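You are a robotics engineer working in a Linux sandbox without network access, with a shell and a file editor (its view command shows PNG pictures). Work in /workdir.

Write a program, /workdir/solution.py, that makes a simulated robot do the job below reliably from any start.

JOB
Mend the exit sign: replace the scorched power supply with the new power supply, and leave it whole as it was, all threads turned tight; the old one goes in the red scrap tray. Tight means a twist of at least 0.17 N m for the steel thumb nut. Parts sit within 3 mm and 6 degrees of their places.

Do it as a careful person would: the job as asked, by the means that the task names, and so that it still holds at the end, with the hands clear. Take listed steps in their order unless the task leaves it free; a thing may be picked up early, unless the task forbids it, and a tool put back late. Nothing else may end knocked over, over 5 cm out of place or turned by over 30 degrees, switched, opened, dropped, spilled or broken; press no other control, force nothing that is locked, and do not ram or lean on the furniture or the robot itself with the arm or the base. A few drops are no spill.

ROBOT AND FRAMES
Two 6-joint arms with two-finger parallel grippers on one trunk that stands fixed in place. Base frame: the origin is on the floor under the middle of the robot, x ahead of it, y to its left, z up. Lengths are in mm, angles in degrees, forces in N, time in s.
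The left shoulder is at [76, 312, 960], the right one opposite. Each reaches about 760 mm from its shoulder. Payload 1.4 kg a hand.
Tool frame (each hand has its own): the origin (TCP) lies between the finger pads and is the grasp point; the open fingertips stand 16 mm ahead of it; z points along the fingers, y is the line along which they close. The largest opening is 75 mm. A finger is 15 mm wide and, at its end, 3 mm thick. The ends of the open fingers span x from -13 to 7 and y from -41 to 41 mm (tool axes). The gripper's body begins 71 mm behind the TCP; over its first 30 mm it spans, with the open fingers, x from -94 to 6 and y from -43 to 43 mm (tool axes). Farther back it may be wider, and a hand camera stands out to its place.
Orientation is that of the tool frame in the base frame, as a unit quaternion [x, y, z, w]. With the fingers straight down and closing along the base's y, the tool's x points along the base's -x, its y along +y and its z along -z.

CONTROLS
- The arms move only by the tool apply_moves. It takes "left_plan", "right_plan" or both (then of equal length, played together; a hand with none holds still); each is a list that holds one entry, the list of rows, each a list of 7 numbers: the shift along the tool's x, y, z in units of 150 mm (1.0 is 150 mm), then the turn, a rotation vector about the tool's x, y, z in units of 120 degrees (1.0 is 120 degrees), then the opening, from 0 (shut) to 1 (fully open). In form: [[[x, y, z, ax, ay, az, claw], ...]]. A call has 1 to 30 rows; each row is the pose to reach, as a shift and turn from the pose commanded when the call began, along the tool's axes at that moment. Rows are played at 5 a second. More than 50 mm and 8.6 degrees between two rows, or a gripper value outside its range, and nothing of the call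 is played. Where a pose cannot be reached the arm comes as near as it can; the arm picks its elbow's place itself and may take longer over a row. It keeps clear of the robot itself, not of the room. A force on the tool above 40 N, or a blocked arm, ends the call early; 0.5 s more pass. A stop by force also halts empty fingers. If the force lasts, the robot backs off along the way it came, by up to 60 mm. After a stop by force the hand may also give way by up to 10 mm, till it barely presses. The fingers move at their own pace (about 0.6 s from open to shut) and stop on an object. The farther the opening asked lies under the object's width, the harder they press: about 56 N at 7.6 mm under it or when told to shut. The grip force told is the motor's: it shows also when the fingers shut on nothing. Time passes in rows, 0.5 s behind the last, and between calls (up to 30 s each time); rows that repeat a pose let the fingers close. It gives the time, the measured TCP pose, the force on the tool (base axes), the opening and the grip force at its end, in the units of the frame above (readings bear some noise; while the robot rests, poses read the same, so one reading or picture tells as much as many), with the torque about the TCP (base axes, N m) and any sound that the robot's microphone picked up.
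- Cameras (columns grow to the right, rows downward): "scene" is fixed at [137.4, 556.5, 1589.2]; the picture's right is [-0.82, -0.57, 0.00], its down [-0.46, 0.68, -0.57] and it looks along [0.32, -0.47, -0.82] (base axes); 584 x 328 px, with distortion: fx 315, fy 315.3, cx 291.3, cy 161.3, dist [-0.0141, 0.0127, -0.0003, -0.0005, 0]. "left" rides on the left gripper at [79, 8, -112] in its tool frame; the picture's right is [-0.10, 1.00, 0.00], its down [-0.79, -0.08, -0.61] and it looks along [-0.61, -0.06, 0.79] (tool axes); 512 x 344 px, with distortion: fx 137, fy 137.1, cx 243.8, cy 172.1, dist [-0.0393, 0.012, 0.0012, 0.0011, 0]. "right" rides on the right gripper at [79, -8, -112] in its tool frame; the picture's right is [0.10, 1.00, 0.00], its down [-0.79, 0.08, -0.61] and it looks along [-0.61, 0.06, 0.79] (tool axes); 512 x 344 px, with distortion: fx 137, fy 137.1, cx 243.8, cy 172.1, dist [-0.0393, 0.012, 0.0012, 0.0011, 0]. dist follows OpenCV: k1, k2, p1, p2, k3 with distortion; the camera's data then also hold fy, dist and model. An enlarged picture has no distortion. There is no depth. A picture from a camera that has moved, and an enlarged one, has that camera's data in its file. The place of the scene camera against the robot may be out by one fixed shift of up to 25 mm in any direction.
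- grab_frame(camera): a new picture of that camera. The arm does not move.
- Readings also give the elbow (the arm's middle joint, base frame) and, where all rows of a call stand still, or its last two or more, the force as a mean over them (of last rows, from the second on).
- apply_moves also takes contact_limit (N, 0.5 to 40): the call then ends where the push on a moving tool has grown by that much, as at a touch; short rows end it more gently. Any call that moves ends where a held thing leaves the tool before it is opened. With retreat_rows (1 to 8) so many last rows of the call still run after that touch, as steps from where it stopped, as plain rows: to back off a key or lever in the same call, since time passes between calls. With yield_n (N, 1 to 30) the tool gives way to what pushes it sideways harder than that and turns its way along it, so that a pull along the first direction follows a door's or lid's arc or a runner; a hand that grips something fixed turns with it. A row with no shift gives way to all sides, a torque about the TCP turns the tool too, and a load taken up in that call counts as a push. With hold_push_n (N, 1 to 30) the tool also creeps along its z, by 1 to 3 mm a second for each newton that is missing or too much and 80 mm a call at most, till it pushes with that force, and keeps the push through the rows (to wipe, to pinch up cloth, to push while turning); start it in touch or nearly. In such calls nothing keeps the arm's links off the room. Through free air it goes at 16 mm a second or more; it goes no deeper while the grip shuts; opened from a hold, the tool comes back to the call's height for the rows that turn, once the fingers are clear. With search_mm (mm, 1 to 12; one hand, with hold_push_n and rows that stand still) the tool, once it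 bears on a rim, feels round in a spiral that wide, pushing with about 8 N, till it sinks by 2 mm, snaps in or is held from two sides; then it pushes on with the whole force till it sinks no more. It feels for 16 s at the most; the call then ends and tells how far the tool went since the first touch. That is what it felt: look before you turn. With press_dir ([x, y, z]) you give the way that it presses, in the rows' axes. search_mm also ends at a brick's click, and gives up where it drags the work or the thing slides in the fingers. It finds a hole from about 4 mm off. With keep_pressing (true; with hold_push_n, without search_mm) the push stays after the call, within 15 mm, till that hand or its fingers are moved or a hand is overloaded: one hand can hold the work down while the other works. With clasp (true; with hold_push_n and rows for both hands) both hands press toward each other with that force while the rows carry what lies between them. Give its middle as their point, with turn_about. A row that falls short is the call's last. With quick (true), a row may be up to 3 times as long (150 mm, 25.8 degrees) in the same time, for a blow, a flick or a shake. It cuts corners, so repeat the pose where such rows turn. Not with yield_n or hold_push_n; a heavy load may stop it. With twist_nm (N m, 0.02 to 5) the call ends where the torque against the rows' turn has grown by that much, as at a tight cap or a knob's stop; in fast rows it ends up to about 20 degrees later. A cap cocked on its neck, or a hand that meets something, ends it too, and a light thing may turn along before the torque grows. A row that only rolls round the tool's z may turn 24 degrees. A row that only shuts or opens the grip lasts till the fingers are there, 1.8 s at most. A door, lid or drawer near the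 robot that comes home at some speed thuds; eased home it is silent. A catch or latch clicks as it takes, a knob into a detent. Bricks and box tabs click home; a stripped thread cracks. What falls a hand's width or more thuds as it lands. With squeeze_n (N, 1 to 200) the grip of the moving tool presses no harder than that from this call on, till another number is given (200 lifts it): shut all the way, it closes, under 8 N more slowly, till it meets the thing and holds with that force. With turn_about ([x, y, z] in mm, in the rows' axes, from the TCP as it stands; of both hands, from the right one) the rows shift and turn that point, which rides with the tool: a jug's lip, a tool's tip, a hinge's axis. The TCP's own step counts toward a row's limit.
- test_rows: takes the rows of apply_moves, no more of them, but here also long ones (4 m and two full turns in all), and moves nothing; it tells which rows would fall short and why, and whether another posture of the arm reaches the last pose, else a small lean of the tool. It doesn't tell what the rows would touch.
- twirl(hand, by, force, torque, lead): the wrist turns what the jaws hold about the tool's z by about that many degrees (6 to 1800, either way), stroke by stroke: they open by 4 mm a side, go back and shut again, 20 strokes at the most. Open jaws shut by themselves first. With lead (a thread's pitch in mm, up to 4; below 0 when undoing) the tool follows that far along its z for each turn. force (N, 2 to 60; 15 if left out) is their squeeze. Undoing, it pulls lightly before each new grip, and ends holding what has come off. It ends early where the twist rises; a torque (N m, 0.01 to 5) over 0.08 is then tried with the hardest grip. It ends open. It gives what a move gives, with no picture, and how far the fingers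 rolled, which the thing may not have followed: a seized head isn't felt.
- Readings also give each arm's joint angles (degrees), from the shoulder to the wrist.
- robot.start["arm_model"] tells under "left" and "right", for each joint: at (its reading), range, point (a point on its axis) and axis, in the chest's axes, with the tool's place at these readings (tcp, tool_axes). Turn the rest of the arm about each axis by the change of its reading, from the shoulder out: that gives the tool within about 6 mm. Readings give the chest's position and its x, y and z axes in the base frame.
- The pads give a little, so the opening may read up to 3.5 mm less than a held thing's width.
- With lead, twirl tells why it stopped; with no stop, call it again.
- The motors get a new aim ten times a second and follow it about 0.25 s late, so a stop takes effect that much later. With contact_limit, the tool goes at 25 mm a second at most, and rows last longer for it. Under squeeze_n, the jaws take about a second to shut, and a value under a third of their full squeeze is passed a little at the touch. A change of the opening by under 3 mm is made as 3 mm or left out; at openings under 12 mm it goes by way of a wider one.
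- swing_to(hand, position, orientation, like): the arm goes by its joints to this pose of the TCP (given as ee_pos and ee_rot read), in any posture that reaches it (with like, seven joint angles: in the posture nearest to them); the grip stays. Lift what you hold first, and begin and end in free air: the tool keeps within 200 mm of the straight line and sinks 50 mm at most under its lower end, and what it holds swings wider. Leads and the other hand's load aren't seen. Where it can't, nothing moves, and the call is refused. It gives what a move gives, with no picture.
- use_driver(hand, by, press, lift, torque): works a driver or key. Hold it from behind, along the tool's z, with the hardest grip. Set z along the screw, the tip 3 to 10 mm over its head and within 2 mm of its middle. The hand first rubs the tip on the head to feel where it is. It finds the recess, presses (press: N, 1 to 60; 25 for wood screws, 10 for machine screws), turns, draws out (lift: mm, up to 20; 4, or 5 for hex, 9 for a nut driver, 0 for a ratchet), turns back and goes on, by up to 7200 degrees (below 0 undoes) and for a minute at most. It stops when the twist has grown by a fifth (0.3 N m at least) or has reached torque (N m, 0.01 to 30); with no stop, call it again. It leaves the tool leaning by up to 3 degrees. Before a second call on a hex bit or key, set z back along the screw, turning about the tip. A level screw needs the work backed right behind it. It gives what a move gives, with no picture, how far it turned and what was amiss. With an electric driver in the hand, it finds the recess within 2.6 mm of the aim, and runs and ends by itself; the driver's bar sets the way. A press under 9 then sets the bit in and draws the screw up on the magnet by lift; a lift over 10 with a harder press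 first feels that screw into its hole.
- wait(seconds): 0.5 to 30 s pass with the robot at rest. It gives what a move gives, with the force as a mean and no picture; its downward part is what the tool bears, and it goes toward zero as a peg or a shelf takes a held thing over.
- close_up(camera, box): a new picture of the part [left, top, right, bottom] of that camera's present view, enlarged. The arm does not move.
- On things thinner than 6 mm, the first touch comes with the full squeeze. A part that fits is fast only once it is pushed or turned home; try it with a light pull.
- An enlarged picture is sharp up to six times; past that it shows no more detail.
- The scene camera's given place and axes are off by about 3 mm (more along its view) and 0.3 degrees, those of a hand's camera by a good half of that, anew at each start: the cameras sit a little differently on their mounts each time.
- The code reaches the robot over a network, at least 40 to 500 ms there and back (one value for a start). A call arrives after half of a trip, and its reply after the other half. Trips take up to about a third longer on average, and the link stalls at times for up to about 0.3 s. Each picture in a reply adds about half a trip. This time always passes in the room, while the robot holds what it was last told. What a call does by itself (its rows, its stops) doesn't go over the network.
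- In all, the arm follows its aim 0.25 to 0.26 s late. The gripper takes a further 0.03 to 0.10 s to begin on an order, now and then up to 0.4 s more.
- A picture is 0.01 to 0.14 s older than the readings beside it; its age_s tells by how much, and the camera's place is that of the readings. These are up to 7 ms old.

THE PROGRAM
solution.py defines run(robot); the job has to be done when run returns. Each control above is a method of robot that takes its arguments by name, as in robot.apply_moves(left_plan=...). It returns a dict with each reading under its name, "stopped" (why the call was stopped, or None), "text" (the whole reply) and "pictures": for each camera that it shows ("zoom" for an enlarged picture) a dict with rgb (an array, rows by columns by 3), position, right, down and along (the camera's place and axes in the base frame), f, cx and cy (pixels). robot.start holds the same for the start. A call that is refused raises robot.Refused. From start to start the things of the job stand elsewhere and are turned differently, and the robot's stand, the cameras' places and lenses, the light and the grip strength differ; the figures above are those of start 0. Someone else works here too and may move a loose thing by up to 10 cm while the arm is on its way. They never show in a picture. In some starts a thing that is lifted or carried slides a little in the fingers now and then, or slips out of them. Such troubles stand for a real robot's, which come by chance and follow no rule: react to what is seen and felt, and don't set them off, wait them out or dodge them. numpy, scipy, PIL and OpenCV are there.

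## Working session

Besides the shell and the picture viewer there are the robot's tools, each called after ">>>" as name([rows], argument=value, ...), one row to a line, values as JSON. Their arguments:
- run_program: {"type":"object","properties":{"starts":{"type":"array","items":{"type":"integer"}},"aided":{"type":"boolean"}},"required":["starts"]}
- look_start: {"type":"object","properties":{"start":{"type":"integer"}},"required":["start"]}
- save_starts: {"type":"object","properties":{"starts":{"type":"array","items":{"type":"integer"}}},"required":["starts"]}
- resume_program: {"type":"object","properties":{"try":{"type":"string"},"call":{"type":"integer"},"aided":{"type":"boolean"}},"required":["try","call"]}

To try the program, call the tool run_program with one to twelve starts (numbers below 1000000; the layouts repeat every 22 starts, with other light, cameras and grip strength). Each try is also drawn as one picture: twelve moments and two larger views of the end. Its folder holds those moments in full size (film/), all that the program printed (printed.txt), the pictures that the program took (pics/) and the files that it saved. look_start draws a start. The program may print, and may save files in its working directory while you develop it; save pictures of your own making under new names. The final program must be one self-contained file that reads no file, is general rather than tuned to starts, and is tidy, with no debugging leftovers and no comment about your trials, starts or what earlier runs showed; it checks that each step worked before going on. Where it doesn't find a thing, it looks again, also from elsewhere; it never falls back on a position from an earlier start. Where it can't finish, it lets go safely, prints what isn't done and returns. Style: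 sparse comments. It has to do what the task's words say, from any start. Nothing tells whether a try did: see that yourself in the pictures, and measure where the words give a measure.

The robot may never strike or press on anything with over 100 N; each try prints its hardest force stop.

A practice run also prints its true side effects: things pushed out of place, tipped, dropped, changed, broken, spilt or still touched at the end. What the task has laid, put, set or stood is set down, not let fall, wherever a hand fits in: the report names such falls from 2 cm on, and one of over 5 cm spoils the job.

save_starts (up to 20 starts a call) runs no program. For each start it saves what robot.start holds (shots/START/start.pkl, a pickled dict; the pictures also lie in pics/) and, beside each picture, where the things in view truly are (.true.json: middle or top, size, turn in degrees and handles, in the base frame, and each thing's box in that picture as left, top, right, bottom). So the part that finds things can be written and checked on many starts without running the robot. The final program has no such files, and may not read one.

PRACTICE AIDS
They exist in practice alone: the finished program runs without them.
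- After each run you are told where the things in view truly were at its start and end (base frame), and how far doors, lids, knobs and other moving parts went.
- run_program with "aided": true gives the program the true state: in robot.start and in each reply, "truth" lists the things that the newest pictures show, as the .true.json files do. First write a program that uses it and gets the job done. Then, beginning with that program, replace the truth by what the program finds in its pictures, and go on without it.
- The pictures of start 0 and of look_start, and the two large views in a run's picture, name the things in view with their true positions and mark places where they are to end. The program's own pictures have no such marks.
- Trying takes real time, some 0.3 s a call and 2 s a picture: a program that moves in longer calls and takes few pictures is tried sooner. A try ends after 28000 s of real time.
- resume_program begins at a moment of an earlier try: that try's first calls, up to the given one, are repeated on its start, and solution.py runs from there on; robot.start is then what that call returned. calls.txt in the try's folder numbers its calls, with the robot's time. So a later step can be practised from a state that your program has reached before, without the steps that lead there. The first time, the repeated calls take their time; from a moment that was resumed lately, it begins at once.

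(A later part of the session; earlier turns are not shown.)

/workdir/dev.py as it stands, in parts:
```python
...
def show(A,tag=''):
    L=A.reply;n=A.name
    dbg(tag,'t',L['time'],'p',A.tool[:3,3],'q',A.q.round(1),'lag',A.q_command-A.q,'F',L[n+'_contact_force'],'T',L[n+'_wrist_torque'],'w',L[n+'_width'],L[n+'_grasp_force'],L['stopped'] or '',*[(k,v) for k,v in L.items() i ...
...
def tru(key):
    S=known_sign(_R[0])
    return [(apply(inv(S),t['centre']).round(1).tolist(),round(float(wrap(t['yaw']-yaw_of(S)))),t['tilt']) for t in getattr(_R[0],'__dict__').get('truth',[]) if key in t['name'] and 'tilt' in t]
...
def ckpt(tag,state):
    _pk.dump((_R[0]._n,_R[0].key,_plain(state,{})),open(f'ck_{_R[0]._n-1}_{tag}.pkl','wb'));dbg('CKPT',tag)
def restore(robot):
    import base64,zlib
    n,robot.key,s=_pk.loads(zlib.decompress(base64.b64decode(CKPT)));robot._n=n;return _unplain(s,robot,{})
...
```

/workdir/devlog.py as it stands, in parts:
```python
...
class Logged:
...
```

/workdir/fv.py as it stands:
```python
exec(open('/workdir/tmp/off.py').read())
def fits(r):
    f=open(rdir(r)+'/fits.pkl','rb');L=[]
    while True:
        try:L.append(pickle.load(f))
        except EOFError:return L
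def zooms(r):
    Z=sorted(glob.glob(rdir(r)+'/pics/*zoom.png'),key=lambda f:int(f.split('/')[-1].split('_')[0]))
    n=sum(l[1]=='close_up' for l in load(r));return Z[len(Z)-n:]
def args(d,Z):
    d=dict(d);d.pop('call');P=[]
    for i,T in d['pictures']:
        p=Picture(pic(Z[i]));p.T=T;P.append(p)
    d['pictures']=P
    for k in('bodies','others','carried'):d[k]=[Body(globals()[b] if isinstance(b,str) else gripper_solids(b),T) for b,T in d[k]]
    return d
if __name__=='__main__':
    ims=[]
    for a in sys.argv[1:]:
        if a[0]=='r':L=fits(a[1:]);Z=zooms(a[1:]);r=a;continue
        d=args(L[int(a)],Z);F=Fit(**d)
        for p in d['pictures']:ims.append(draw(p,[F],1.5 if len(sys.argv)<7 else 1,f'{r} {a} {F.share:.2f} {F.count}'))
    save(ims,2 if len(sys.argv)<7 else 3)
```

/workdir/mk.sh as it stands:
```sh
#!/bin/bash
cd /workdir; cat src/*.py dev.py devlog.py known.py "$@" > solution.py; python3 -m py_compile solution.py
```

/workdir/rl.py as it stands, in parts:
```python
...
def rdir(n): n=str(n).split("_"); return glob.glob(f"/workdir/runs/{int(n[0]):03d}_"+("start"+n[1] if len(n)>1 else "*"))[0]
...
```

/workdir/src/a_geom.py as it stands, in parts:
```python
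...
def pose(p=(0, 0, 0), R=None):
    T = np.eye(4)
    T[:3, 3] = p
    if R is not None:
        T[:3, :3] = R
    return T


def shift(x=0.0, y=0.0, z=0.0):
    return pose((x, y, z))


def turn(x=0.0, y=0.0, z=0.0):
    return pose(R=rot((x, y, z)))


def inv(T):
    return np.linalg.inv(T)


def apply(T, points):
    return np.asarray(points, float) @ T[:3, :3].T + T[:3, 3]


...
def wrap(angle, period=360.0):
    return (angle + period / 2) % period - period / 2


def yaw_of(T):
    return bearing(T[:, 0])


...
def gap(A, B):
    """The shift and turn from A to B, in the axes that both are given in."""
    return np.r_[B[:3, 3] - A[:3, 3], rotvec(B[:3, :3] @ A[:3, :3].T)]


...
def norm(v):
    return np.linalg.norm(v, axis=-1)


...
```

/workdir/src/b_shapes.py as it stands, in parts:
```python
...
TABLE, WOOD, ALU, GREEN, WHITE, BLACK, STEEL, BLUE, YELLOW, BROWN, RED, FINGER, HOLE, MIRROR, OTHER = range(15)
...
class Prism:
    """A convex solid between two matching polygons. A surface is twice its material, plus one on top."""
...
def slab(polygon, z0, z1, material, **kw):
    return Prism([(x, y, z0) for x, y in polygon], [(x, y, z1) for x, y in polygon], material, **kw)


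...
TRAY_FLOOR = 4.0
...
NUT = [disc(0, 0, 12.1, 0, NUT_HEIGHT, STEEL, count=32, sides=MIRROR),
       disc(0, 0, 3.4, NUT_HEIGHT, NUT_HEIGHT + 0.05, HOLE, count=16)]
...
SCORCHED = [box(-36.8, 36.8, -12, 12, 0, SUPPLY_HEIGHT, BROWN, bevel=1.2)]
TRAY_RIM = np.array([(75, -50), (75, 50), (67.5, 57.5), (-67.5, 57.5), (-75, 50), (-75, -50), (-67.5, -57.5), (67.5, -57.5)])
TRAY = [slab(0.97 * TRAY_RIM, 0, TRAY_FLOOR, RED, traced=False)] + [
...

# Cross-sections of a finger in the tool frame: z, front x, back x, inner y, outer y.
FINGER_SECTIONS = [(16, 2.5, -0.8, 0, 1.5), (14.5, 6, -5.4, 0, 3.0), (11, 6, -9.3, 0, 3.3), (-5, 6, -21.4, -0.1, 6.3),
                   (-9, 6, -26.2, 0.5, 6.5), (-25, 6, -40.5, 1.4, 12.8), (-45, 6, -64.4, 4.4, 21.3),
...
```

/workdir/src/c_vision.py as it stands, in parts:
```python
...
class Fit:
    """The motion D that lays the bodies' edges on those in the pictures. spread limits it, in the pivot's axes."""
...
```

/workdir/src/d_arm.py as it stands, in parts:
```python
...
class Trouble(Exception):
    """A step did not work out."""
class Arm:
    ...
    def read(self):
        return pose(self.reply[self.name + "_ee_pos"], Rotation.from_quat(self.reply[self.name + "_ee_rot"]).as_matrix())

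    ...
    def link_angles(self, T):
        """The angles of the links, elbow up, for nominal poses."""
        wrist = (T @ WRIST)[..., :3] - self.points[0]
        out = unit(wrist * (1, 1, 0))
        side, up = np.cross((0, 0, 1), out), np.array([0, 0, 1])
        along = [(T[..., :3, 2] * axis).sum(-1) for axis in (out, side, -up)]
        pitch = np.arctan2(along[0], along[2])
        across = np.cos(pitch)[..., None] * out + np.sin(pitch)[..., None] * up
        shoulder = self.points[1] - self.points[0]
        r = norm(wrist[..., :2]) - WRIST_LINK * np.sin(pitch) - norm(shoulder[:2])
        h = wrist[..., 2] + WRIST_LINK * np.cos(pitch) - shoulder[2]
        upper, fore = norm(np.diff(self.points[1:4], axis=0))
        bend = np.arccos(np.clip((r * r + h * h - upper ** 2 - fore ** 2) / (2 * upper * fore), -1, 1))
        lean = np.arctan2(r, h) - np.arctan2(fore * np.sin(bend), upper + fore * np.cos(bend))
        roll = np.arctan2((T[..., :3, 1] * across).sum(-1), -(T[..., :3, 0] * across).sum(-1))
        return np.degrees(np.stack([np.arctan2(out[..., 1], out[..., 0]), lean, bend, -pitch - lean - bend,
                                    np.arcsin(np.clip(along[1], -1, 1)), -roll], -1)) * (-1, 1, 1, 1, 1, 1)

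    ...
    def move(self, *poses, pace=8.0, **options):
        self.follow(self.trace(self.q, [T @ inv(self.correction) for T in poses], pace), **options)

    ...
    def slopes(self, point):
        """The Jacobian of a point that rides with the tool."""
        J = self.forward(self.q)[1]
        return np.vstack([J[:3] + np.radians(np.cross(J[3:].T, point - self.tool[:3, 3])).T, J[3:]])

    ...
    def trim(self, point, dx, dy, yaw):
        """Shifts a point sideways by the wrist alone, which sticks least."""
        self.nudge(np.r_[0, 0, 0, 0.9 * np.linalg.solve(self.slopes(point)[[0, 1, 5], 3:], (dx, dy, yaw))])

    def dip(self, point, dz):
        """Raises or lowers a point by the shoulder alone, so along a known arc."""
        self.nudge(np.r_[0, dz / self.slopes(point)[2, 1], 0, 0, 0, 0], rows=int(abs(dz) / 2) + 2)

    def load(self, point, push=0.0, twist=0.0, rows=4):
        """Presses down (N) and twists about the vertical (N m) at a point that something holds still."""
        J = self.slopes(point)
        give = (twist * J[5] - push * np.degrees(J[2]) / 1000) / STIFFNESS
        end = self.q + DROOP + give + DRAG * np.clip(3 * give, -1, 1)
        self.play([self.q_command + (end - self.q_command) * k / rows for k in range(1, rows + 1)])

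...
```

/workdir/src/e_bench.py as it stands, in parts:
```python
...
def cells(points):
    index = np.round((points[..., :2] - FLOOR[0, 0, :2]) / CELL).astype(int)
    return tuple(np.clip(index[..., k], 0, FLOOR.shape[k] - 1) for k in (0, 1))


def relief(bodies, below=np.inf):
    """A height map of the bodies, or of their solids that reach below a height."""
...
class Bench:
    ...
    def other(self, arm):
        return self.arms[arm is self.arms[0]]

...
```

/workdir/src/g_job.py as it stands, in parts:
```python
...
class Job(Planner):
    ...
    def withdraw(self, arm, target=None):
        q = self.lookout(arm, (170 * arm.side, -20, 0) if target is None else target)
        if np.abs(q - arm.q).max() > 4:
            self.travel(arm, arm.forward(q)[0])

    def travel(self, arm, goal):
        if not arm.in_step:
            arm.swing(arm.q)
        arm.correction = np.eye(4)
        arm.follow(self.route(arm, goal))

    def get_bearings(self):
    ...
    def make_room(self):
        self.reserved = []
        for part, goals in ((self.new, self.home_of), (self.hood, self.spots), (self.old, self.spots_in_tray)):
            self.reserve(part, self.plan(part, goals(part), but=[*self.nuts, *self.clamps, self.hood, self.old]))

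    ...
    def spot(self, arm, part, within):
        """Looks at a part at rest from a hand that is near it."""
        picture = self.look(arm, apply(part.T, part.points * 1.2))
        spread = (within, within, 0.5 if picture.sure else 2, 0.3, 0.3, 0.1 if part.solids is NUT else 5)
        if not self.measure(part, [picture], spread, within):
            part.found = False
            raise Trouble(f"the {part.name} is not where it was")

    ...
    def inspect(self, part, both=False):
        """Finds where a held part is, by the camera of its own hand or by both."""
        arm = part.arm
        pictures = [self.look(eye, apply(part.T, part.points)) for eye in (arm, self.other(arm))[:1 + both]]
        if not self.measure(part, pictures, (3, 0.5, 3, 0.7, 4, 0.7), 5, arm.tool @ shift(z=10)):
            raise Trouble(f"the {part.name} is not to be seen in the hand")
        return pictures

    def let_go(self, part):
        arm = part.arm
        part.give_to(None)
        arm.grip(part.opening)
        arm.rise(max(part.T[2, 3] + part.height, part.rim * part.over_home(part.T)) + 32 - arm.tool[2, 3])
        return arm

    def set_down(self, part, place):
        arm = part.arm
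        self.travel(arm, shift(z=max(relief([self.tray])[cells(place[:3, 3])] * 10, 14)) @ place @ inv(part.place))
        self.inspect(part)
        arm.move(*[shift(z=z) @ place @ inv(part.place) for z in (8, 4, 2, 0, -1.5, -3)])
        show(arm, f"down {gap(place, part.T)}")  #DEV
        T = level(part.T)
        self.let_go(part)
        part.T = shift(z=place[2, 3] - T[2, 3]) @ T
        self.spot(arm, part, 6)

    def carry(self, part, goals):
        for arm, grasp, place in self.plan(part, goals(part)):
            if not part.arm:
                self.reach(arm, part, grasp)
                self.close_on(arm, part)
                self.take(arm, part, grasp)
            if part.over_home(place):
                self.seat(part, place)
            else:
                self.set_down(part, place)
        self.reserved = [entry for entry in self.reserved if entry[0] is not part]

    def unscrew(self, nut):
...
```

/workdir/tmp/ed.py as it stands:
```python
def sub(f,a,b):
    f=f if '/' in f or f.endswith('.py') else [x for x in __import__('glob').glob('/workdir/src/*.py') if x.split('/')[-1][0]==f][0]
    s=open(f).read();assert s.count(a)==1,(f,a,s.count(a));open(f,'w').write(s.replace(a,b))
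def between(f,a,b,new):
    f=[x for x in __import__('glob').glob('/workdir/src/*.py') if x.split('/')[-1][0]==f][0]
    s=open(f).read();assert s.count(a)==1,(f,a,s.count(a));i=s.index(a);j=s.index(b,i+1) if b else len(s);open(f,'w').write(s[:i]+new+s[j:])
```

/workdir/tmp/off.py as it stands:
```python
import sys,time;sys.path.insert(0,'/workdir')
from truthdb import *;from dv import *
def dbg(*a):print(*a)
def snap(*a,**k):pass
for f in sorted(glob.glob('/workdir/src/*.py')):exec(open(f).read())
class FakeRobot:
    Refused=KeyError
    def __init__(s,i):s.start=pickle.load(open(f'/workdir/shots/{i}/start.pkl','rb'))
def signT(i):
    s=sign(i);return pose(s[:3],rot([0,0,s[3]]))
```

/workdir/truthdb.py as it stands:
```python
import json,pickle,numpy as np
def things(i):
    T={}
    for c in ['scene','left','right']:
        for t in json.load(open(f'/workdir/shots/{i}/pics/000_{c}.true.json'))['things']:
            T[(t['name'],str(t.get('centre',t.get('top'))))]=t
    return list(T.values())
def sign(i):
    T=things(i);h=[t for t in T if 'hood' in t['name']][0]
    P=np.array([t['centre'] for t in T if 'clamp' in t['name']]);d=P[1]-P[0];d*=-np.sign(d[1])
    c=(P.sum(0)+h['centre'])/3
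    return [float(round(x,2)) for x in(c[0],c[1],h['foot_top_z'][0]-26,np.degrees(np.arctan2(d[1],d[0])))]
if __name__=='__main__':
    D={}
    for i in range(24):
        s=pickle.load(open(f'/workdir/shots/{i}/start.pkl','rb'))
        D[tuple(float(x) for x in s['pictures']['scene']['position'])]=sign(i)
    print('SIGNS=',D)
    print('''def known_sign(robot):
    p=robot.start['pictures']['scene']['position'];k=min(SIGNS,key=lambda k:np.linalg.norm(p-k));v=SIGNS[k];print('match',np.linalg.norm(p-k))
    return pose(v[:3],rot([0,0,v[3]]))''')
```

View /workdir/tmp/m1.png

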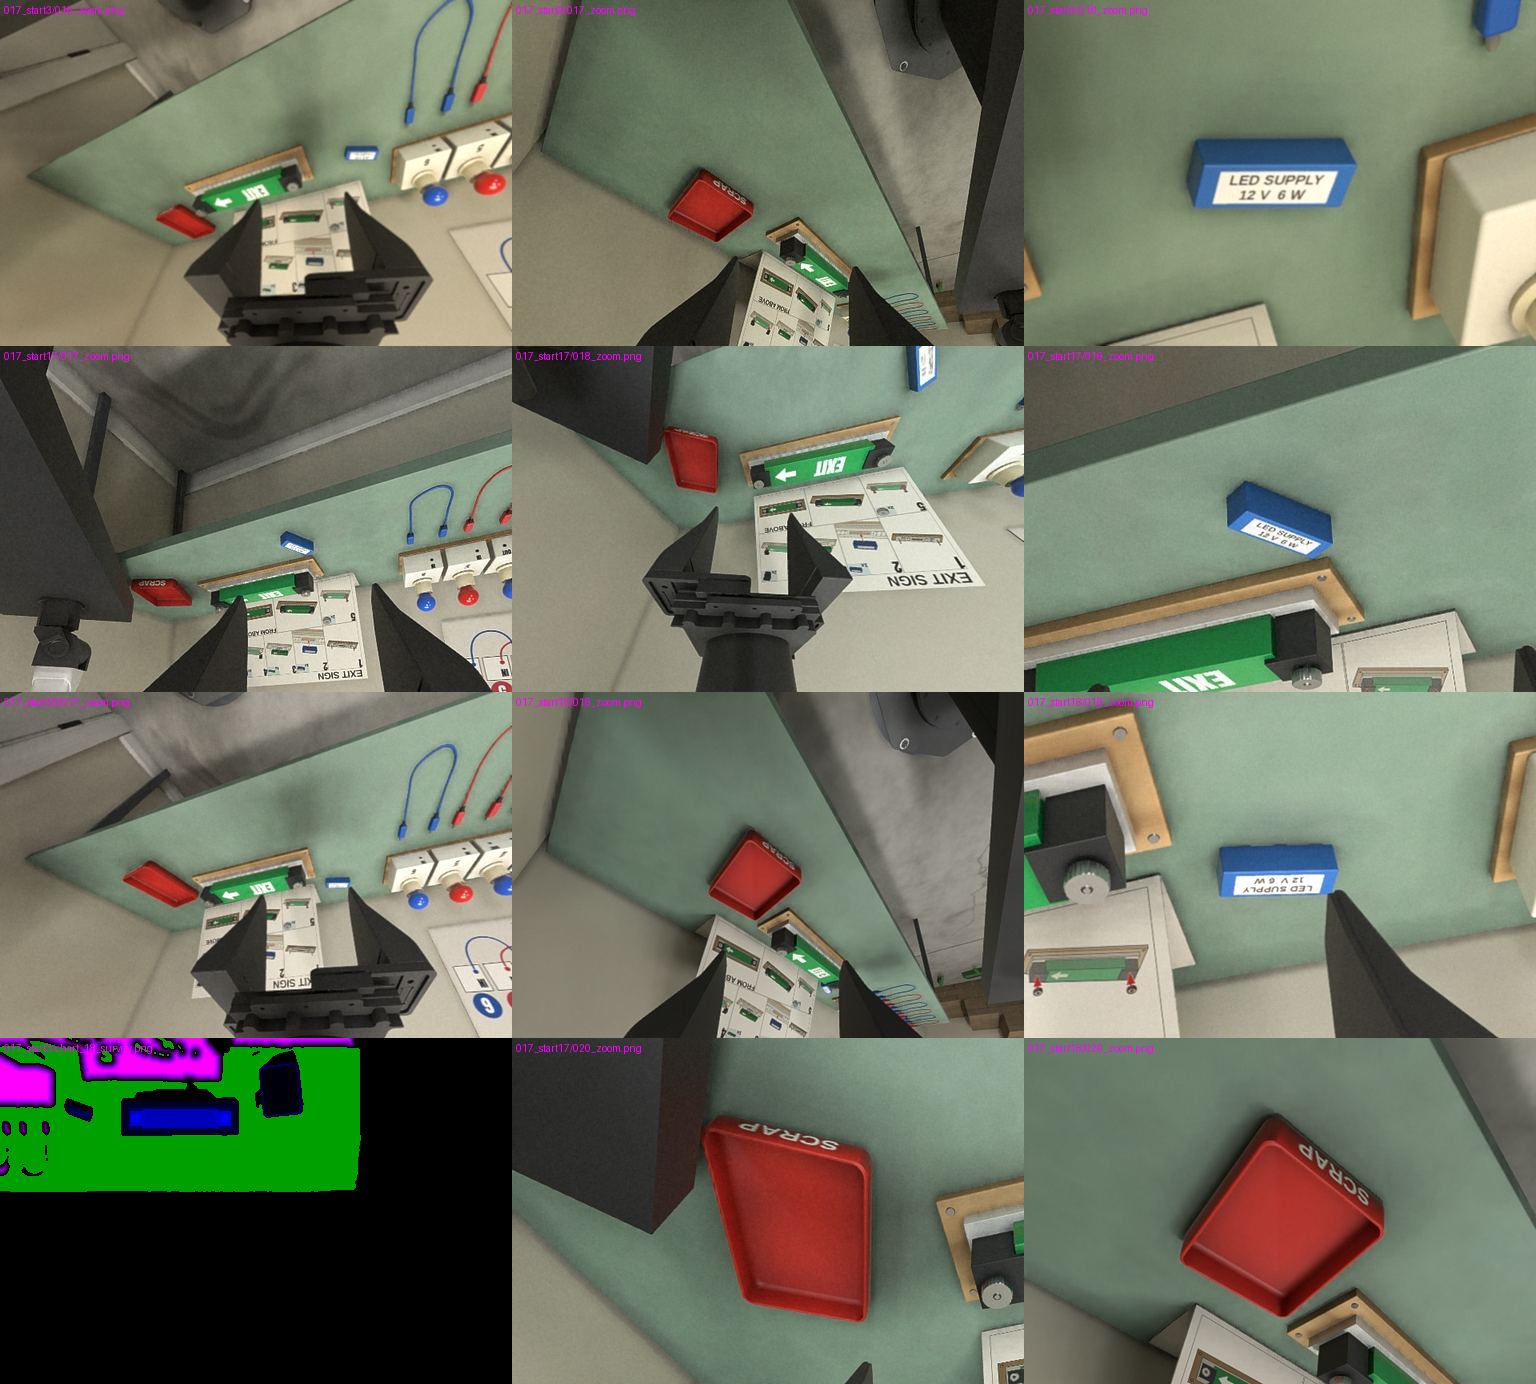

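```bash
cd /workdir && python3 - <<'EOF'
exec(open('/workdir/tmp/ed.py').read())
sub('d',"* (-1, 1, 1, 1, 1, 1)","* (self.side, 1, 1, 1, -self.side, -self.side)")
EOF
cat > tmp/t5.py <<'EOF'
import sys;sys.path.insert(0,'/workdir')
import fv;from fv import *
from scipy.optimize import minimize
C=[]
for r,k in(('17_3',9),('17_17',9),('17_17',15),('17_18',11),('17_18',17),('16',11)):
    d=args(fits(r)[k],zooms(r));S=signT(int((r+'_3').split('_')[1]));t=[t for t in things(int((r+'_3').split('_')[1])) if t['name']=='red scrap tray'][0]
    T=pose(apply(inv(S),t['centre'])*(1,1,0))@turn(z=t['yaw']-yaw_of(S)+90);d['bodies'][0].T=T;d['pivot']=T;d['within']=8;C.append(d)
def tray(p):
    a,b,c,t,h=p
    def rim(a,b):return np.array([(a,-b+c),(a,b-c),(a-c,b),(-a+c,b),(-a,b-c),(-a,-b+c),(-a+c,-b),(a-c,-b)])
    U,L=rim(a,b),rim(a-t,b-t)
    return [Prism(np.c_[L,np.zeros(8)],np.c_[U,np.full(8,h)],RED)]
def cost(p,v=0):
    o=[]
    for d in C:
        d['bodies'][0].solids=tray(p);F=Fit(**d);o.append(np.log(1+(np.minimum(np.abs(F.debug[3]),3)/.7)**2).mean())
        if v:print(F.share,gap(d['pivot'],F.D@d['pivot']))
    return np.mean(o)
for t in(0,2,3,4,5,6):print(t,cost([75,57.5,7,t,30]))
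r=minimize(cost,[75,57.5,7,4,30],method='Nelder-Mead',options=dict(maxfev=120,initial_simplex=np.r_[[np.zeros(5)],np.eye(5)]+[75,57.5,7,4,30]));print(r.x,r.fun);cost(r.x,1)
EOF
python3 tmp/t5.py
```

```text
0 1.5505080763058299
2 0.82800144861711
3 0.5586967144976834
4 0.5367934939982522
5 0.5173698304049498
6 0.5328095979038137
[75.05 58.03  6.99  5.19 29.43] 0.40812370944520954
0.8755364806866953 [ 1.16 -3.22  0.28  0.09 -0.   -0.49]
0.7522123893805309 [-1.72 -0.49  0.89 -0.04 -0.14  0.12]
0.89 [-0.65  0.18  0.1  -0.03 -0.05  0.37]
0.803921568627451 [ 1.7  -1.71  1.23  0.2   0.11 -0.22]
0.85 [-1.27 -0.33 -0.12 -0.11  0.06 -0.  ]
0.7491039426523297 [ 1.51 -3.32  0.48  0.    0.02 -0.39]
```

```bash
cd /workdir && python3 - <<'EOF'
exec(open('/workdir/tmp/ed.py').read())
between('b',"TRAY_RIM = ","\n# Cross-sections",'''TRAY_RIM = np.array([(75, -51), (75, 51), (68, 58), (-68, 58), (-75, 51), (-75, -51), (-68, -58), (68, -58)])
TRAY_RINGS = np.array([np.c_[TRAY_RIM - inset * np.sign(TRAY_RIM), np.full(8, z)] for inset, z in ((5, 0), (8, 0), (0, 29.5), (3, 29.5))])
TRAY = [slab(TRAY_RINGS[1, :, :2], 0, TRAY_FLOOR, RED, traced=False)] + [
    Prism(*TRAY_RINGS[[[0, 0, 1, 1], [2, 2, 3, 3]], [k, k - 1, k - 1, k]], RED) for k in range(8)]
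''')
sub('g',"    def carry(self",'''    def align(self, part, place):
        """Brings a held part to just over its seat, allowing for the arc along which it will sink."""
        arm = part.arm
        for _ in range(6):
            self.inspect(part, both=True)
            point, miss = part.T[:3, 3], gap(part.T, place)
            above, arc = point[2] - part.rim, arm.slopes(point)[:3, 1]
            miss[:2] += above * arc[:2] / arc[2]
            dbg("align", part.name, miss, above, tru(part.name.split()[-1]))  #DEV
            if norm(miss[3:5]) > 2.5 or norm(miss[:2]) > 6 or not 0.5 < above < 9:
                arm.move(shift(z=part.rim + 4 - place[2, 3]) @ place @ inv(part.place))
            elif norm(miss[:2]) > 0.4 or abs(miss[5]) > 0.6:
                arm.trim(point, *miss[[0, 1, 5]])
            else:
                return

    def seat(self, part, place):
        arm = part.arm
        self.withdraw(self.other(arm), place[:3, 3])
        self.travel(arm, shift(z=part.rim + 12 - place[2, 3]) @ place @ inv(part.place))
        self.inspect(part, both=True)
        ckpt("over" + str(self.parts.index(part)), self)  #DEV
        arm.move(shift(z=part.rim + 4 - place[2, 3]) @ place @ inv(part.place))
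        self.align(part, place)
        arm.dip(part.T[:3, 3], part.rim - 5 - part.T[2, 3])
        show(arm, f"dipped {gap(place, part.T)}")  #DEV
        if part.T[2, 3] > part.rim - 2:
            raise Trouble(f"the {part.name} does not go into its seat")
        arm.move(shift(z=(6 if part.solids is NUT else 0) - 3) @ place @ inv(part.place), pace=4)
        show(arm, f"down {gap(place, part.T)}")  #DEV
        if part is self.new:
            for push in (10, 18, 26, 32):
                arm.load(part.T[:3, 3], push)
                show(arm, f"push {push} {gap(place, part.T)}")  #DEV
                if arm.reply.get("heard"):
                    break
            arm.load(part.T[:3, 3], 0)
        self.let_go(part)
        self.spot(arm, part, 3)
        dbg("seated", gap(part.home, part.T), tru(part.name.split()[-1]))  #DEV

    def carry(self''')
sub('g',"max(relief([self.tray])[cells(place[:3, 3])] * 10, 14)","40 if place[2, 3] > 1 else 14")
EOF
cat > ex6.py <<'EOF'
def steps(J):
    S=[('begin',lambda:(J.get_bearings(),J.make_room()))]
    for k,n in enumerate(J.nuts):S.append((f'nut{k}',lambda n=n:(J.unscrew(n),J.carry(n,J.spots))))
    for k,c in enumerate(J.clamps):S.append((f'clamp{k}',lambda c=c:J.carry(c,J.spots)))
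    S+=[('hood',lambda:J.carry(J.hood,J.spots)),('old',lambda:J.carry(J.old,J.spots_in_tray)),('new',lambda:J.carry(J.new,J.home_of)),('Hood',lambda:J.carry(J.hood,J.home_of))]
    for k,c in list(enumerate(J.clamps))[::-1]:S.append((f'Clamp{k}',lambda c=c:J.carry(c,J.home_of)))
    for k,c in list(enumerate(J.nuts))[::-1]:S.append((f'Nut{k}',lambda c=c:J.carry(c,J.home_of)))
    return S
def run(robot):
    robot=Logged(robot);t=_tm.process_time()
    if 'CKPT' in globals():J=restore(robot)
    else:J=Job(robot);J.step=0
    try:
        for name,f in steps(J)[J.step:]:
            f();J.step+=1;ckpt('after'+name,J);dbg('cpu',_tm.process_time()-t)
    except Trouble as e:print(name,e);dbg(name,e)
EOF
./mk.sh ex6.py
```

```text
(no output)
```

>>> run_program(starts=[3], aided=true)

```text
start 3: the program ran to its end; ended at 855 s after 362 calls; force stops 0; side effects: none; picture: runs/018_start3/film.png
truly, at the start (base frame, mm): green sign hood middle [484.0, 106.0, 790.0], turned -83.0 degrees; black end clamp middle [470.0, 233.0, 793.0], turned -83.0 degrees; black end clamp middle [499.0, -21.0, 793.0], turned 97.0 degrees; new power supply middle [465.0, 407.0, 758.0], turned 77.0 degrees; steel thumb nut middle [469.0, 239.0, 821.0], turned -83.0 degrees; steel thumb nut middle [500.0, -27.0, 821.0], turned -83.0 degrees; scrap tray top [601.0, -185.0, 750.0], turned -77.0 degrees; blue plug lead middle [315.0, 522.0, 749.0]; blue barrel plug middle [405.0, 499.0, 753.0], turned -83.0 degrees; red plug lead middle [302.0, 636.0, 749.0]; blue barrel plug middle [397.0, 565.0, 753.0], turned -83.0 degrees; red barrel plug middle [392.0, 613.0, 753.0], turned -83.0 degrees; red barrel plug middle [384.0, 679.0, 753.0], turned -83.0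 degrees; red scrap tray middle [601.0, -185.0, 761.0], turned -77.0 degrees
truly, at the end (base frame, mm): green sign hood middle [485.0, 106.0, 790.0], turned -83.0 degrees; black end clamp middle [391.0, 332.0, 767.0], turned -84.0 degrees; black end clamp middle [390.0, 27.0, 767.0], turned 84.0 degrees; new power supply middle [484.0, 106.0, 779.0], turned -83.0 degrees; steel thumb nut middle [450.0, 321.0, 754.0], turned 170.0 degrees; steel thumb nut middle [502.0, -111.0, 754.0], turned -97.0 degrees; scorched power supply middle [586.0, -189.0, 762.0], turned -92.0 degrees; scrap tray top [601.0, -185.0, 750.0], turned -77.0 degrees; red scrap tray middle [601.0, -185.0, 761.0], turned -77.0 degrees; exit sign leaflet middle [633.0, 208.0, 895.0], turned -84.0 degrees; blue barrel plug middle [405.0, 499.0, 753.0], turned -83.0 degrees; blue plug lead middle [315.0, 522.0, 749.0]; blue barrel plug middle [397.0, 565.0, 753.0], turned -83.0 degrees; red barrel plug middle [392.0, 613.0, 753.0], turned -83.0 degrees; red plug lead middle [302.0, 636.0, 749.0]
Clamp1 the end clamp is not where it was
```

```bash
cd /workdir; grep -v "stroke 2\| look 0.[89]\| look 1" runs/018_start3/dbg.txt | sed 's/ t [0-9.]* p .* F / F /; s/  */ /g' | cut -c1-170 | tail -n +12
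```

```text
[18] cpu 14.31
[18] stroke -167.47 left 20 [-112 35]
[20] fit11 thumb nut 0.73 29 [-0.03 -0.32 0.02 -0. 0.01 0. ]
[22] fit13 thumb nut 0.9 40 [-0.27 0.25 0.04 -0. 0.03 -0. ]
[22] reach thumb nut [-0.4 1.1 1.83 0.34 -0.01 0.47]
[24] fit15 thumb nut 0.82 35 [ 0.08 0.04 -0.01 0. 0.03 -0. ]
[24] reach thumb nut [-0.13 1.37 1.63 0.5 -0.05 0.52]
[113] plan thumb nut 1.77 2 [('left', array([ 2., -2., 21.]), 20, array([-216., -6.]), -120, -85)]
[115] fit17 thumb nut 0.85 63 [ 0.6 0.05 -1.42 -0.14 1.19 0. ]
[116] down [-0.28 -2.87 -1.07 -0.06 0.11 0.03] F [0.1, -0.2, 2.5] T [0.05, 0.03, 0.0] w 22.4 27.1 
[119] fit18 look 0.74 163 left [1.68 1.55 0.98 0.41 0.28 0.32] [ 1.25 -0.55 0.25 0.25 -0.04 -0.09]
[119] fit19 thumb nut 0.87 78 [-1.64 -0.22 -0.01 0. 0.02 0. ]
[119] CKPT afternut0
[119] cpu 32.78
[119] stroke -165.97 right 20 [-49 98]
[122] fit21 thumb nut 0.8 34 [ 0.07 -0.03 -0.02 -0. -0.01 0. ]
[124] fit23 thumb nut 0.83 37 [ 0.2 0.02 -0.05 -0. -0.01 -0. ]
[124] reach thumb nut [ 0.01 0.47 2.58 0.51 0.25 -0.1 ]
[126] fit25 thumb nut 0.83 39 [ 0.27 0.16 0.07 -0. 0.01 -0. ]
[126] reach thumb nut [ 0.4 0.28 2.62 0.43 0.21 -0.1 ]
[128] fit27 thumb nut 0.83 38 [-0.04 -0.08 0.04 0. 0. -0. ]
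[128] reach thumb nut [ 0.76 -0.75 -0.45 0.24 0.12 -0.12]
[217] plan thumb nut 1.8 2 [('right', array([-4., -1., 22.]), 20, array([216., -6.]), 180, 98)]
[219] fit28 look 0.77 81 right [1.96 3.39 1.2 0.35 0.27 0.32] [-1.59 2.8 0.65 0.1 -0.07 -0.03]
[219] fit29 thumb nut 0.83 58 [ 0.31 -0.11 -1.59 -0.09 -0.22 0. ]
[220] down [-0.08 -2.17 -1.42 -0.33 0.18 -0.03] F [-0.4, -1.3, 3.0] T [-0.06, 0.02, 0.02] w 22.2 27.2 
[223] fit30 look 0.75 137 right [1.82 1.51 1.02 0.34 0.27 0.31] [-0.28 0.22 -0.22 0.17 0.02 -0.01]
[223] fit31 thumb nut 0.89 83 [ 2.27 0.48 -0.12 -0.01 -0.01 0. ]
[223] CKPT afternut1
[223] cpu 51.05
[223] plan end clamp 2.26 2 [('left', array([-3., -0., 39.]), 20, array([-240., -66.]), 0, -90)]
[226] fit33 end clamp 0.95 83 [ 0.05 0.1 -0. -0. -0.09 -0.24]
[228] fit35 end clamp 0.97 98 [ 0.31 -0.05 -0.25 0. 0.01 0.18]
[228] reach end clamp [-0.96 0.74 0.12 0.06 -0.03 0.39]
[232] fit36 look 0.79 85 left [1.56 1.62 1.02 0.34 0.26 0.31] [ 1.79 -0.28 0.74 0.17 -0.06 0.06]
[232] fit37 end clamp 0.78 95 [-0.19 -0.01 -0.8 0.15 0.37 0.17]
[233] down [-0.72 -1.1 0.2 -0.08 0.31 0.01] F [0.0, 0.7, 4.0] T [0.13, 0.02, 0.04] w 41.4 29.2 
[236] fit39 end clamp 0.91 116 [ 0.35 0.69 -0.16 0.09 -0.13 -0.18]
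[236] CKPT afterclamp0
[236] cpu 58.27
[236] plan end clamp 1.95 2 [('right', array([-3., -0., 39.]), 20, array([ 144., -102.]), 165, 75)]
[239] fit41 end clamp 0.92 79 [-0.13 -0.03 -0.07 -0.01 0.01 -0.06]
[241] fit43 end clamp 0.93 91 [ 0.24 0.13 0.01 0.02 0.06 -0.18]
[241] reach end clamp [ 1.66 1.73 2.23 0.23 0.26 -0.42]
[243] fit45 end clamp 0.93 87 [-0.02 -0.06 0.09 -0.03 0.04 0.19]
[243] reach end clamp [ 1.73 1.85 2.2 0.12 0.28 -0.22]
[245] fit47 end clamp 0.94 88 [-0.01 -0.01 -0.06 0.01 0.04 -0.25]
[245] reach end clamp [ 1.49 2.29 1.53 0.19 0.35 -0.46]
[250] fit49 end clamp 0.87 95 [ 0.09 -0.21 -0.69 -0.28 0.23 0.11]
[251] down [ 0.86 -1.48 -0.17 -0.06 -0.06 -0.17] F [-0.1, -0.5, 2.1] T [-0.02, 0.01, 0.02] w 41.6 29.4 
[254] fit51 end clamp 0.94 120 [-0.05 0.14 0.14 -0.03 0.05 0.31]
[254] CKPT afterclamp1
[254] cpu 65.72
[254] plan hood 3.04 2 [('left', array([-13., -0., 33.]), 20, array([ -72., -102.]), 0, -90)]
[257] fit53 hood 0.88 217 [ 0.66 0.16 -0.61 0.03 -0.18 0.01]
[259] fit55 hood 0.88 248 [ 0.04 0.01 0.03 0.05 -0.04 -0. ]
[259] reach hood [ 0.3 -0.04 -0.11 0.22 -0.28 -0.09]
[263] fit57 hood 0.89 240 [-0.69 0.01 0.24 0.15 0.24 -0.07]
[264] down [-0.35 -1.47 -0.52 -0.33 0.13 0.12] F [-0.5, 0.7, 4.5] T [0.01, -0.08, -0.04] w 55.7 29.5 
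[267] fit59 hood 0.9 222 [ 0.79 -0.5 -0.32 0.03 -0.09 -0.09]
[267] CKPT afterhood
[267] cpu 67.69
[267] plan scorched supply 8.94 14 [('right', array([26., -0., 25.]), 35, array([305., 68.]), -9, 81)]
[270] fit61 scorched supply 0.95 46 [-0.11 0.08 0.07 -0. 0.01 -0.02]
[272] fit63 scorched supply 0.95 47 [ 0.21 0.03 -0.1 0. 0. 0.03]
[272] reach scorched supply [-0.25 0.9 -0.84 0.44 0.07 0.16]
[274] !! apply_moves pop None None
[276] fit64 look 0.79 52 right [2.03 1.52 1.3 0.32 0.22 0.28] [-0.15 -0.45 0.25 -0.03 -0. 0. ]
[276] fit65 scorched supply 0.76 74 [-0.12 0. 0.7 0.15 0.01 -0.03]
[277] down [ 0.04 -1.13 -0.72 -0.09 -0.24 0.13] F [-0.1, 0.7, 2.1] T [0.0, 0.02, -0.01] w 23.4 29.3 
[280] fit67 scorched supply 0.86 80 [-1.04 0.06 -0.44 0.06 0.23 0.08]
[280] CKPT afterold
[280] cpu 72.67
[280] plan new supply 3.91 2 [('left', array([-3., -0., 26.]), 20, array([0., 0.]), 0, -90)]
[283] fit68 look 0.07 1 left [2.28 2.15 0.98 0.32 0.23 0.29] [-0.3 0.07 -0. 0. 0. 0.01]
[283] fit70 new supply 0.99 112 [-3.83 -2.23 -0.68 0.03 0.09 0.17]
[285] fit71 look 0.5 13 left [2.29 2.23 0.96 0.32 0.23 0.29] [ 1.73 -0.05 0.06 0.01 -0.01 -0.06]
[285] fit73 new supply 0.98 134 [ 0.77 0.13 0.16 0.07 0.14 -0.07]
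[285] reach new supply [ 0.83 2.13 1.1 0.34 0.28 -0. ]
[287] fit74 look 0.54 13 left [2.3 2.23 0.96 0.32 0.23 0.29] [ 1.59 -0.64 -0.04 0. 0. -0.07]
[287] fit76 new supply 0.99 134 [-0.1 0.12 0.62 0.06 0.12 0.03]
[287] reach new supply [ 0.16 -0.11 2.05 -0.38 0.63 -0.11]
[289] fit77 look 0.45 10 left [2.3 2.23 0.96 0.32 0.23 0.29] [ 1.64 0.01 0.06 0.01 -0.02 -0.03]
[289] fit79 new supply 0.96 133 [-0.09 0.27 0.27 0.04 0.08 0.03]
[289] reach new supply [ 0.22 0.01 0.71 -0.51 0.68 -0.01]
[296] fit82 new supply 0.97 120 [-0.33 0.05 0.12 0.21 -0. -0.19]
[296] CKPT over7
[299] fit85 new supply 0.94 105 [-0.06 0.05 -0.07 0.15 0.09 -0.04]
[299] align new supply [ 2.24 2.45 -9.08 -0.05 -0.39 -0. ] 3.68 [([-1.1, -1.2, 42.0], 0, 2)]
[302] fit88 new supply 0.98 112 [-0.02 0.02 -0.07 0.08 0.09 0.06]
[302] align new supply [ 0.25 0.91 -8.32 -0.43 0.01 -0.04] 2.92 [([0.1, 0.7, 42.0], 0, 2)]
[305] fit91 new supply 0.96 118 [-0.08 0.02 0.1 0.07 0.04 0.08]
[305] align new supply [ 0.67 0.29 -8.4 -0.66 -0.12 -0.14] 3.0 [([0.1, 0.7, 42.0], 0, 2)]
[308] fit94 new supply 0.98 116 [-0. 0.06 -0.03 0.11 0.03 -0.05]
[308] align new supply [ 0.34 0.29 -8.38 -0.76 -0.06 0.09] 2.98 [([0.1, 0.7, 42.0], 0, 2)]
[311] fit97 new supply 0.93 118 [-0.05 0.11 0.09 0.15 -0.04 -0.06]
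[311] align new supply [ 0.22 -0.09 -8.5 -0.95 0.01 0.14] 3.1 [([0.2, 1.7, 42.0], 0, 2)]
[312] dipped [-0.68 -0.49 1.48 0.29 0.43 -0.1 ] F [-1.3, 0.4, 1.1] T [-0.04, 0.04, -0.04] w 23.4 28.6 
[313] down [-1.35 0.47 1.45 0.3 0.2 0.05] F [-1.3, 0.6, 2.5] T [0.07, 0.11, -0.02] w 23.4 29.0 
[314] push 10 [-2.63 -0.88 -1.73 0.1 0.44 0.08] F [-1.8, 0.4, 13.1] T [0.01, 0.06, 0.0] w 23.4 28.2 
[315] !! apply_moves snap None None
[315] push 18 [-2.91 -1.55 -4.15 0.07 0.69 -0.09] F [-0.7, 0.9, 20.7] T [-0.04, 0.11, 0.0] w 23.4 28.4 ('heard', 'snap')
[319] fit99 new supply 0.97 89 [-0.13 -0.08 -0.03 -0.01 0.02 0.18]
[319] seated [-0.41 0.3 -0.08 0.44 0.27 0.11] [([-0.0, -0.3, 33.0], 0, 0), ([304.6, 67.6, 16.0], -9, 0)]
[319] CKPT afternew
[319] cpu 80.01
[319] plan hood 0.87 2 [('left', array([-13., -0., 33.]), 20, array([0., 0.]), 0, -90)]
[322] fit101 hood 0.93 217 [ 0.02 0.08 -0.09 0.01 0.05 -0.06]
[324] fit103 hood 0.89 212 [ 0.05 0.19 0.15 -0. -0. -0.05]
[324] reach hood [-0.52 2.27 1.38 0.18 -0.02 -0.01]
[326] fit105 hood 0.92 222 [-0.22 -0.09 0.08 0.01 0.09 -0.03]
[326] reach hood [-0.16 -0.45 1.81 -0.65 -0.15 0.06]
[328] fit107 hood 0.93 243 [-0.24 -0.07 0.17 0.04 0.05 -0.03]
[328] reach hood [-0.66 -1.91 -0.82 -1.07 -0. -0. ]
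[335] fit110 hood 0.85 403 [-0.53 -0.13 0.44 -0.37 -0.02 0. ]
[335] CKPT over0
[338] fit113 hood 0.87 411 [ 0.14 -0.18 -0.03 0.04 -0.27 0.08]
[338] align hood [ 0.29 3.74 -7.87 0.73 0.08 0.02] 0.37 [([-1.4, -3.2, 52.0], 0, 1)]
[341] fit116 hood 0.87 419 [-0.01 -0.17 -0.06 -0.21 0.05 -0.02]
[341] align hood [ 1.54 2.83 -9.51 0.47 -0.47 0.21] 2.01 [([-1.3, -2.2, 53.0], 0, 1)]
[344] fit119 hood 0.87 415 [-0.01 0. 0.09 -0.07 -0. 0.03]
[344] align hood [ 0.6 0.54 -8.5 0.12 -0.34 -0.16] 1.0 [([-1.0, -0.2, 52.0], 0, 0)]
[347] fit122 hood 0.87 415 [-0.01 0.21 0.06 0.26 -0.03 -0.03]
[347] align hood [ 0.52 0.45 -7.04 -0.12 -0.31 0.03] -0.46 [([-1.0, -0.2, 51.0], 0, 0)]
[350] fit125 hood 0.9 434 [ 0.83 0.11 -0.61 0.12 -0.18 -0.02]
[350] align hood [ 1.36 1.92 -8.1 0.1 -0.18 0.16] 0.6 [([-1.1, -1.2, 52.0], 0, 1)]
[353] fit128 hood 0.89 428 [-0.81 -0.35 0.37 -0.29 0.2 -0. ]
[353] align hood [-1.17 2.09 -9.3 0.36 0.14 -0.01] 1.8 [([-0.2, -1.3, 53.0], 0, 0)]
[355] dipped [-0.3 -0.1 3.24 -0.08 0.55 -0.2 ] F [-0.9, -0.1, 0.0] T [-0.04, -0.02, 0.01] w 55.7 26.9 
[356] down [-0.07 0.36 -0.31 0.01 0.11 0.17] F [1.7, -0.9, 4.7] T [0.12, 0.19, -0.08] w 55.7 27.3 
[359] fit130 hood 0.9 218 [ 0.46 -0.05 -0.44 0.02 -0.15 -0.07]
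[359] seated [ 0.39 0.31 -0.76 0.03 -0.04 0.09] [([0.1, 0.7, 44.0], 0, 0)]
[359] CKPT afterHood
[359] cpu 85.16
[359] plan end clamp 0.13 2 [('right', array([-3., -0., 39.]), 20, array([134., -0.]), 180, 90)]
[362] fit132 end clamp 0.11 12 [-13.06 -5.24 0.03 0. -0.01 -0.22]
[362] Clamp1 the end clamp is not where it was
```

```bash
cd /workdir && cat > tr.py <<'EOF'
exec(open('/workdir/tmp/off.py').read())
r,key=sys.argv[1:3];lo=int(sys.argv[3]) if len(sys.argv)>3 else 0;hi=int(sys.argv[4]) if len(sys.argv)>4 else 1e9
S=signT(int(rdir(r).split('start')[-1]));last=None
for n,name,kw,d in load(r):
    if not lo<=n<=hi or 'truth' not in d:continue
    o=[(apply(inv(S),t['centre']).round(0).tolist(),round(float(wrap(t['yaw']-yaw_of(S)))),t['tilt']) for t in d['truth'] if key in t['name'] and 'tilt' in t]
    if o!=last:print(n,name,d.get('time'),o)
    last=o
EOF
python3 tr.py 18 clamp 250; python3 fv.py r18 132 131 99 97 125 124
```

```text
250 close_up None [([-235.0, -67.0, 21.0], -1, 0), ([141.0, -102.0, 33.0], 165, 1)]
251 apply_moves 668.6 [([-235.0, -67.0, 21.0], -1, 0), ([139.0, -102.0, 21.0], 165, 0)]
361 apply_moves 854.8 [([-235.0, -67.0, 21.0], -1, 0), ([68.0, -103.0, 21.0], 167, 0)]
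```

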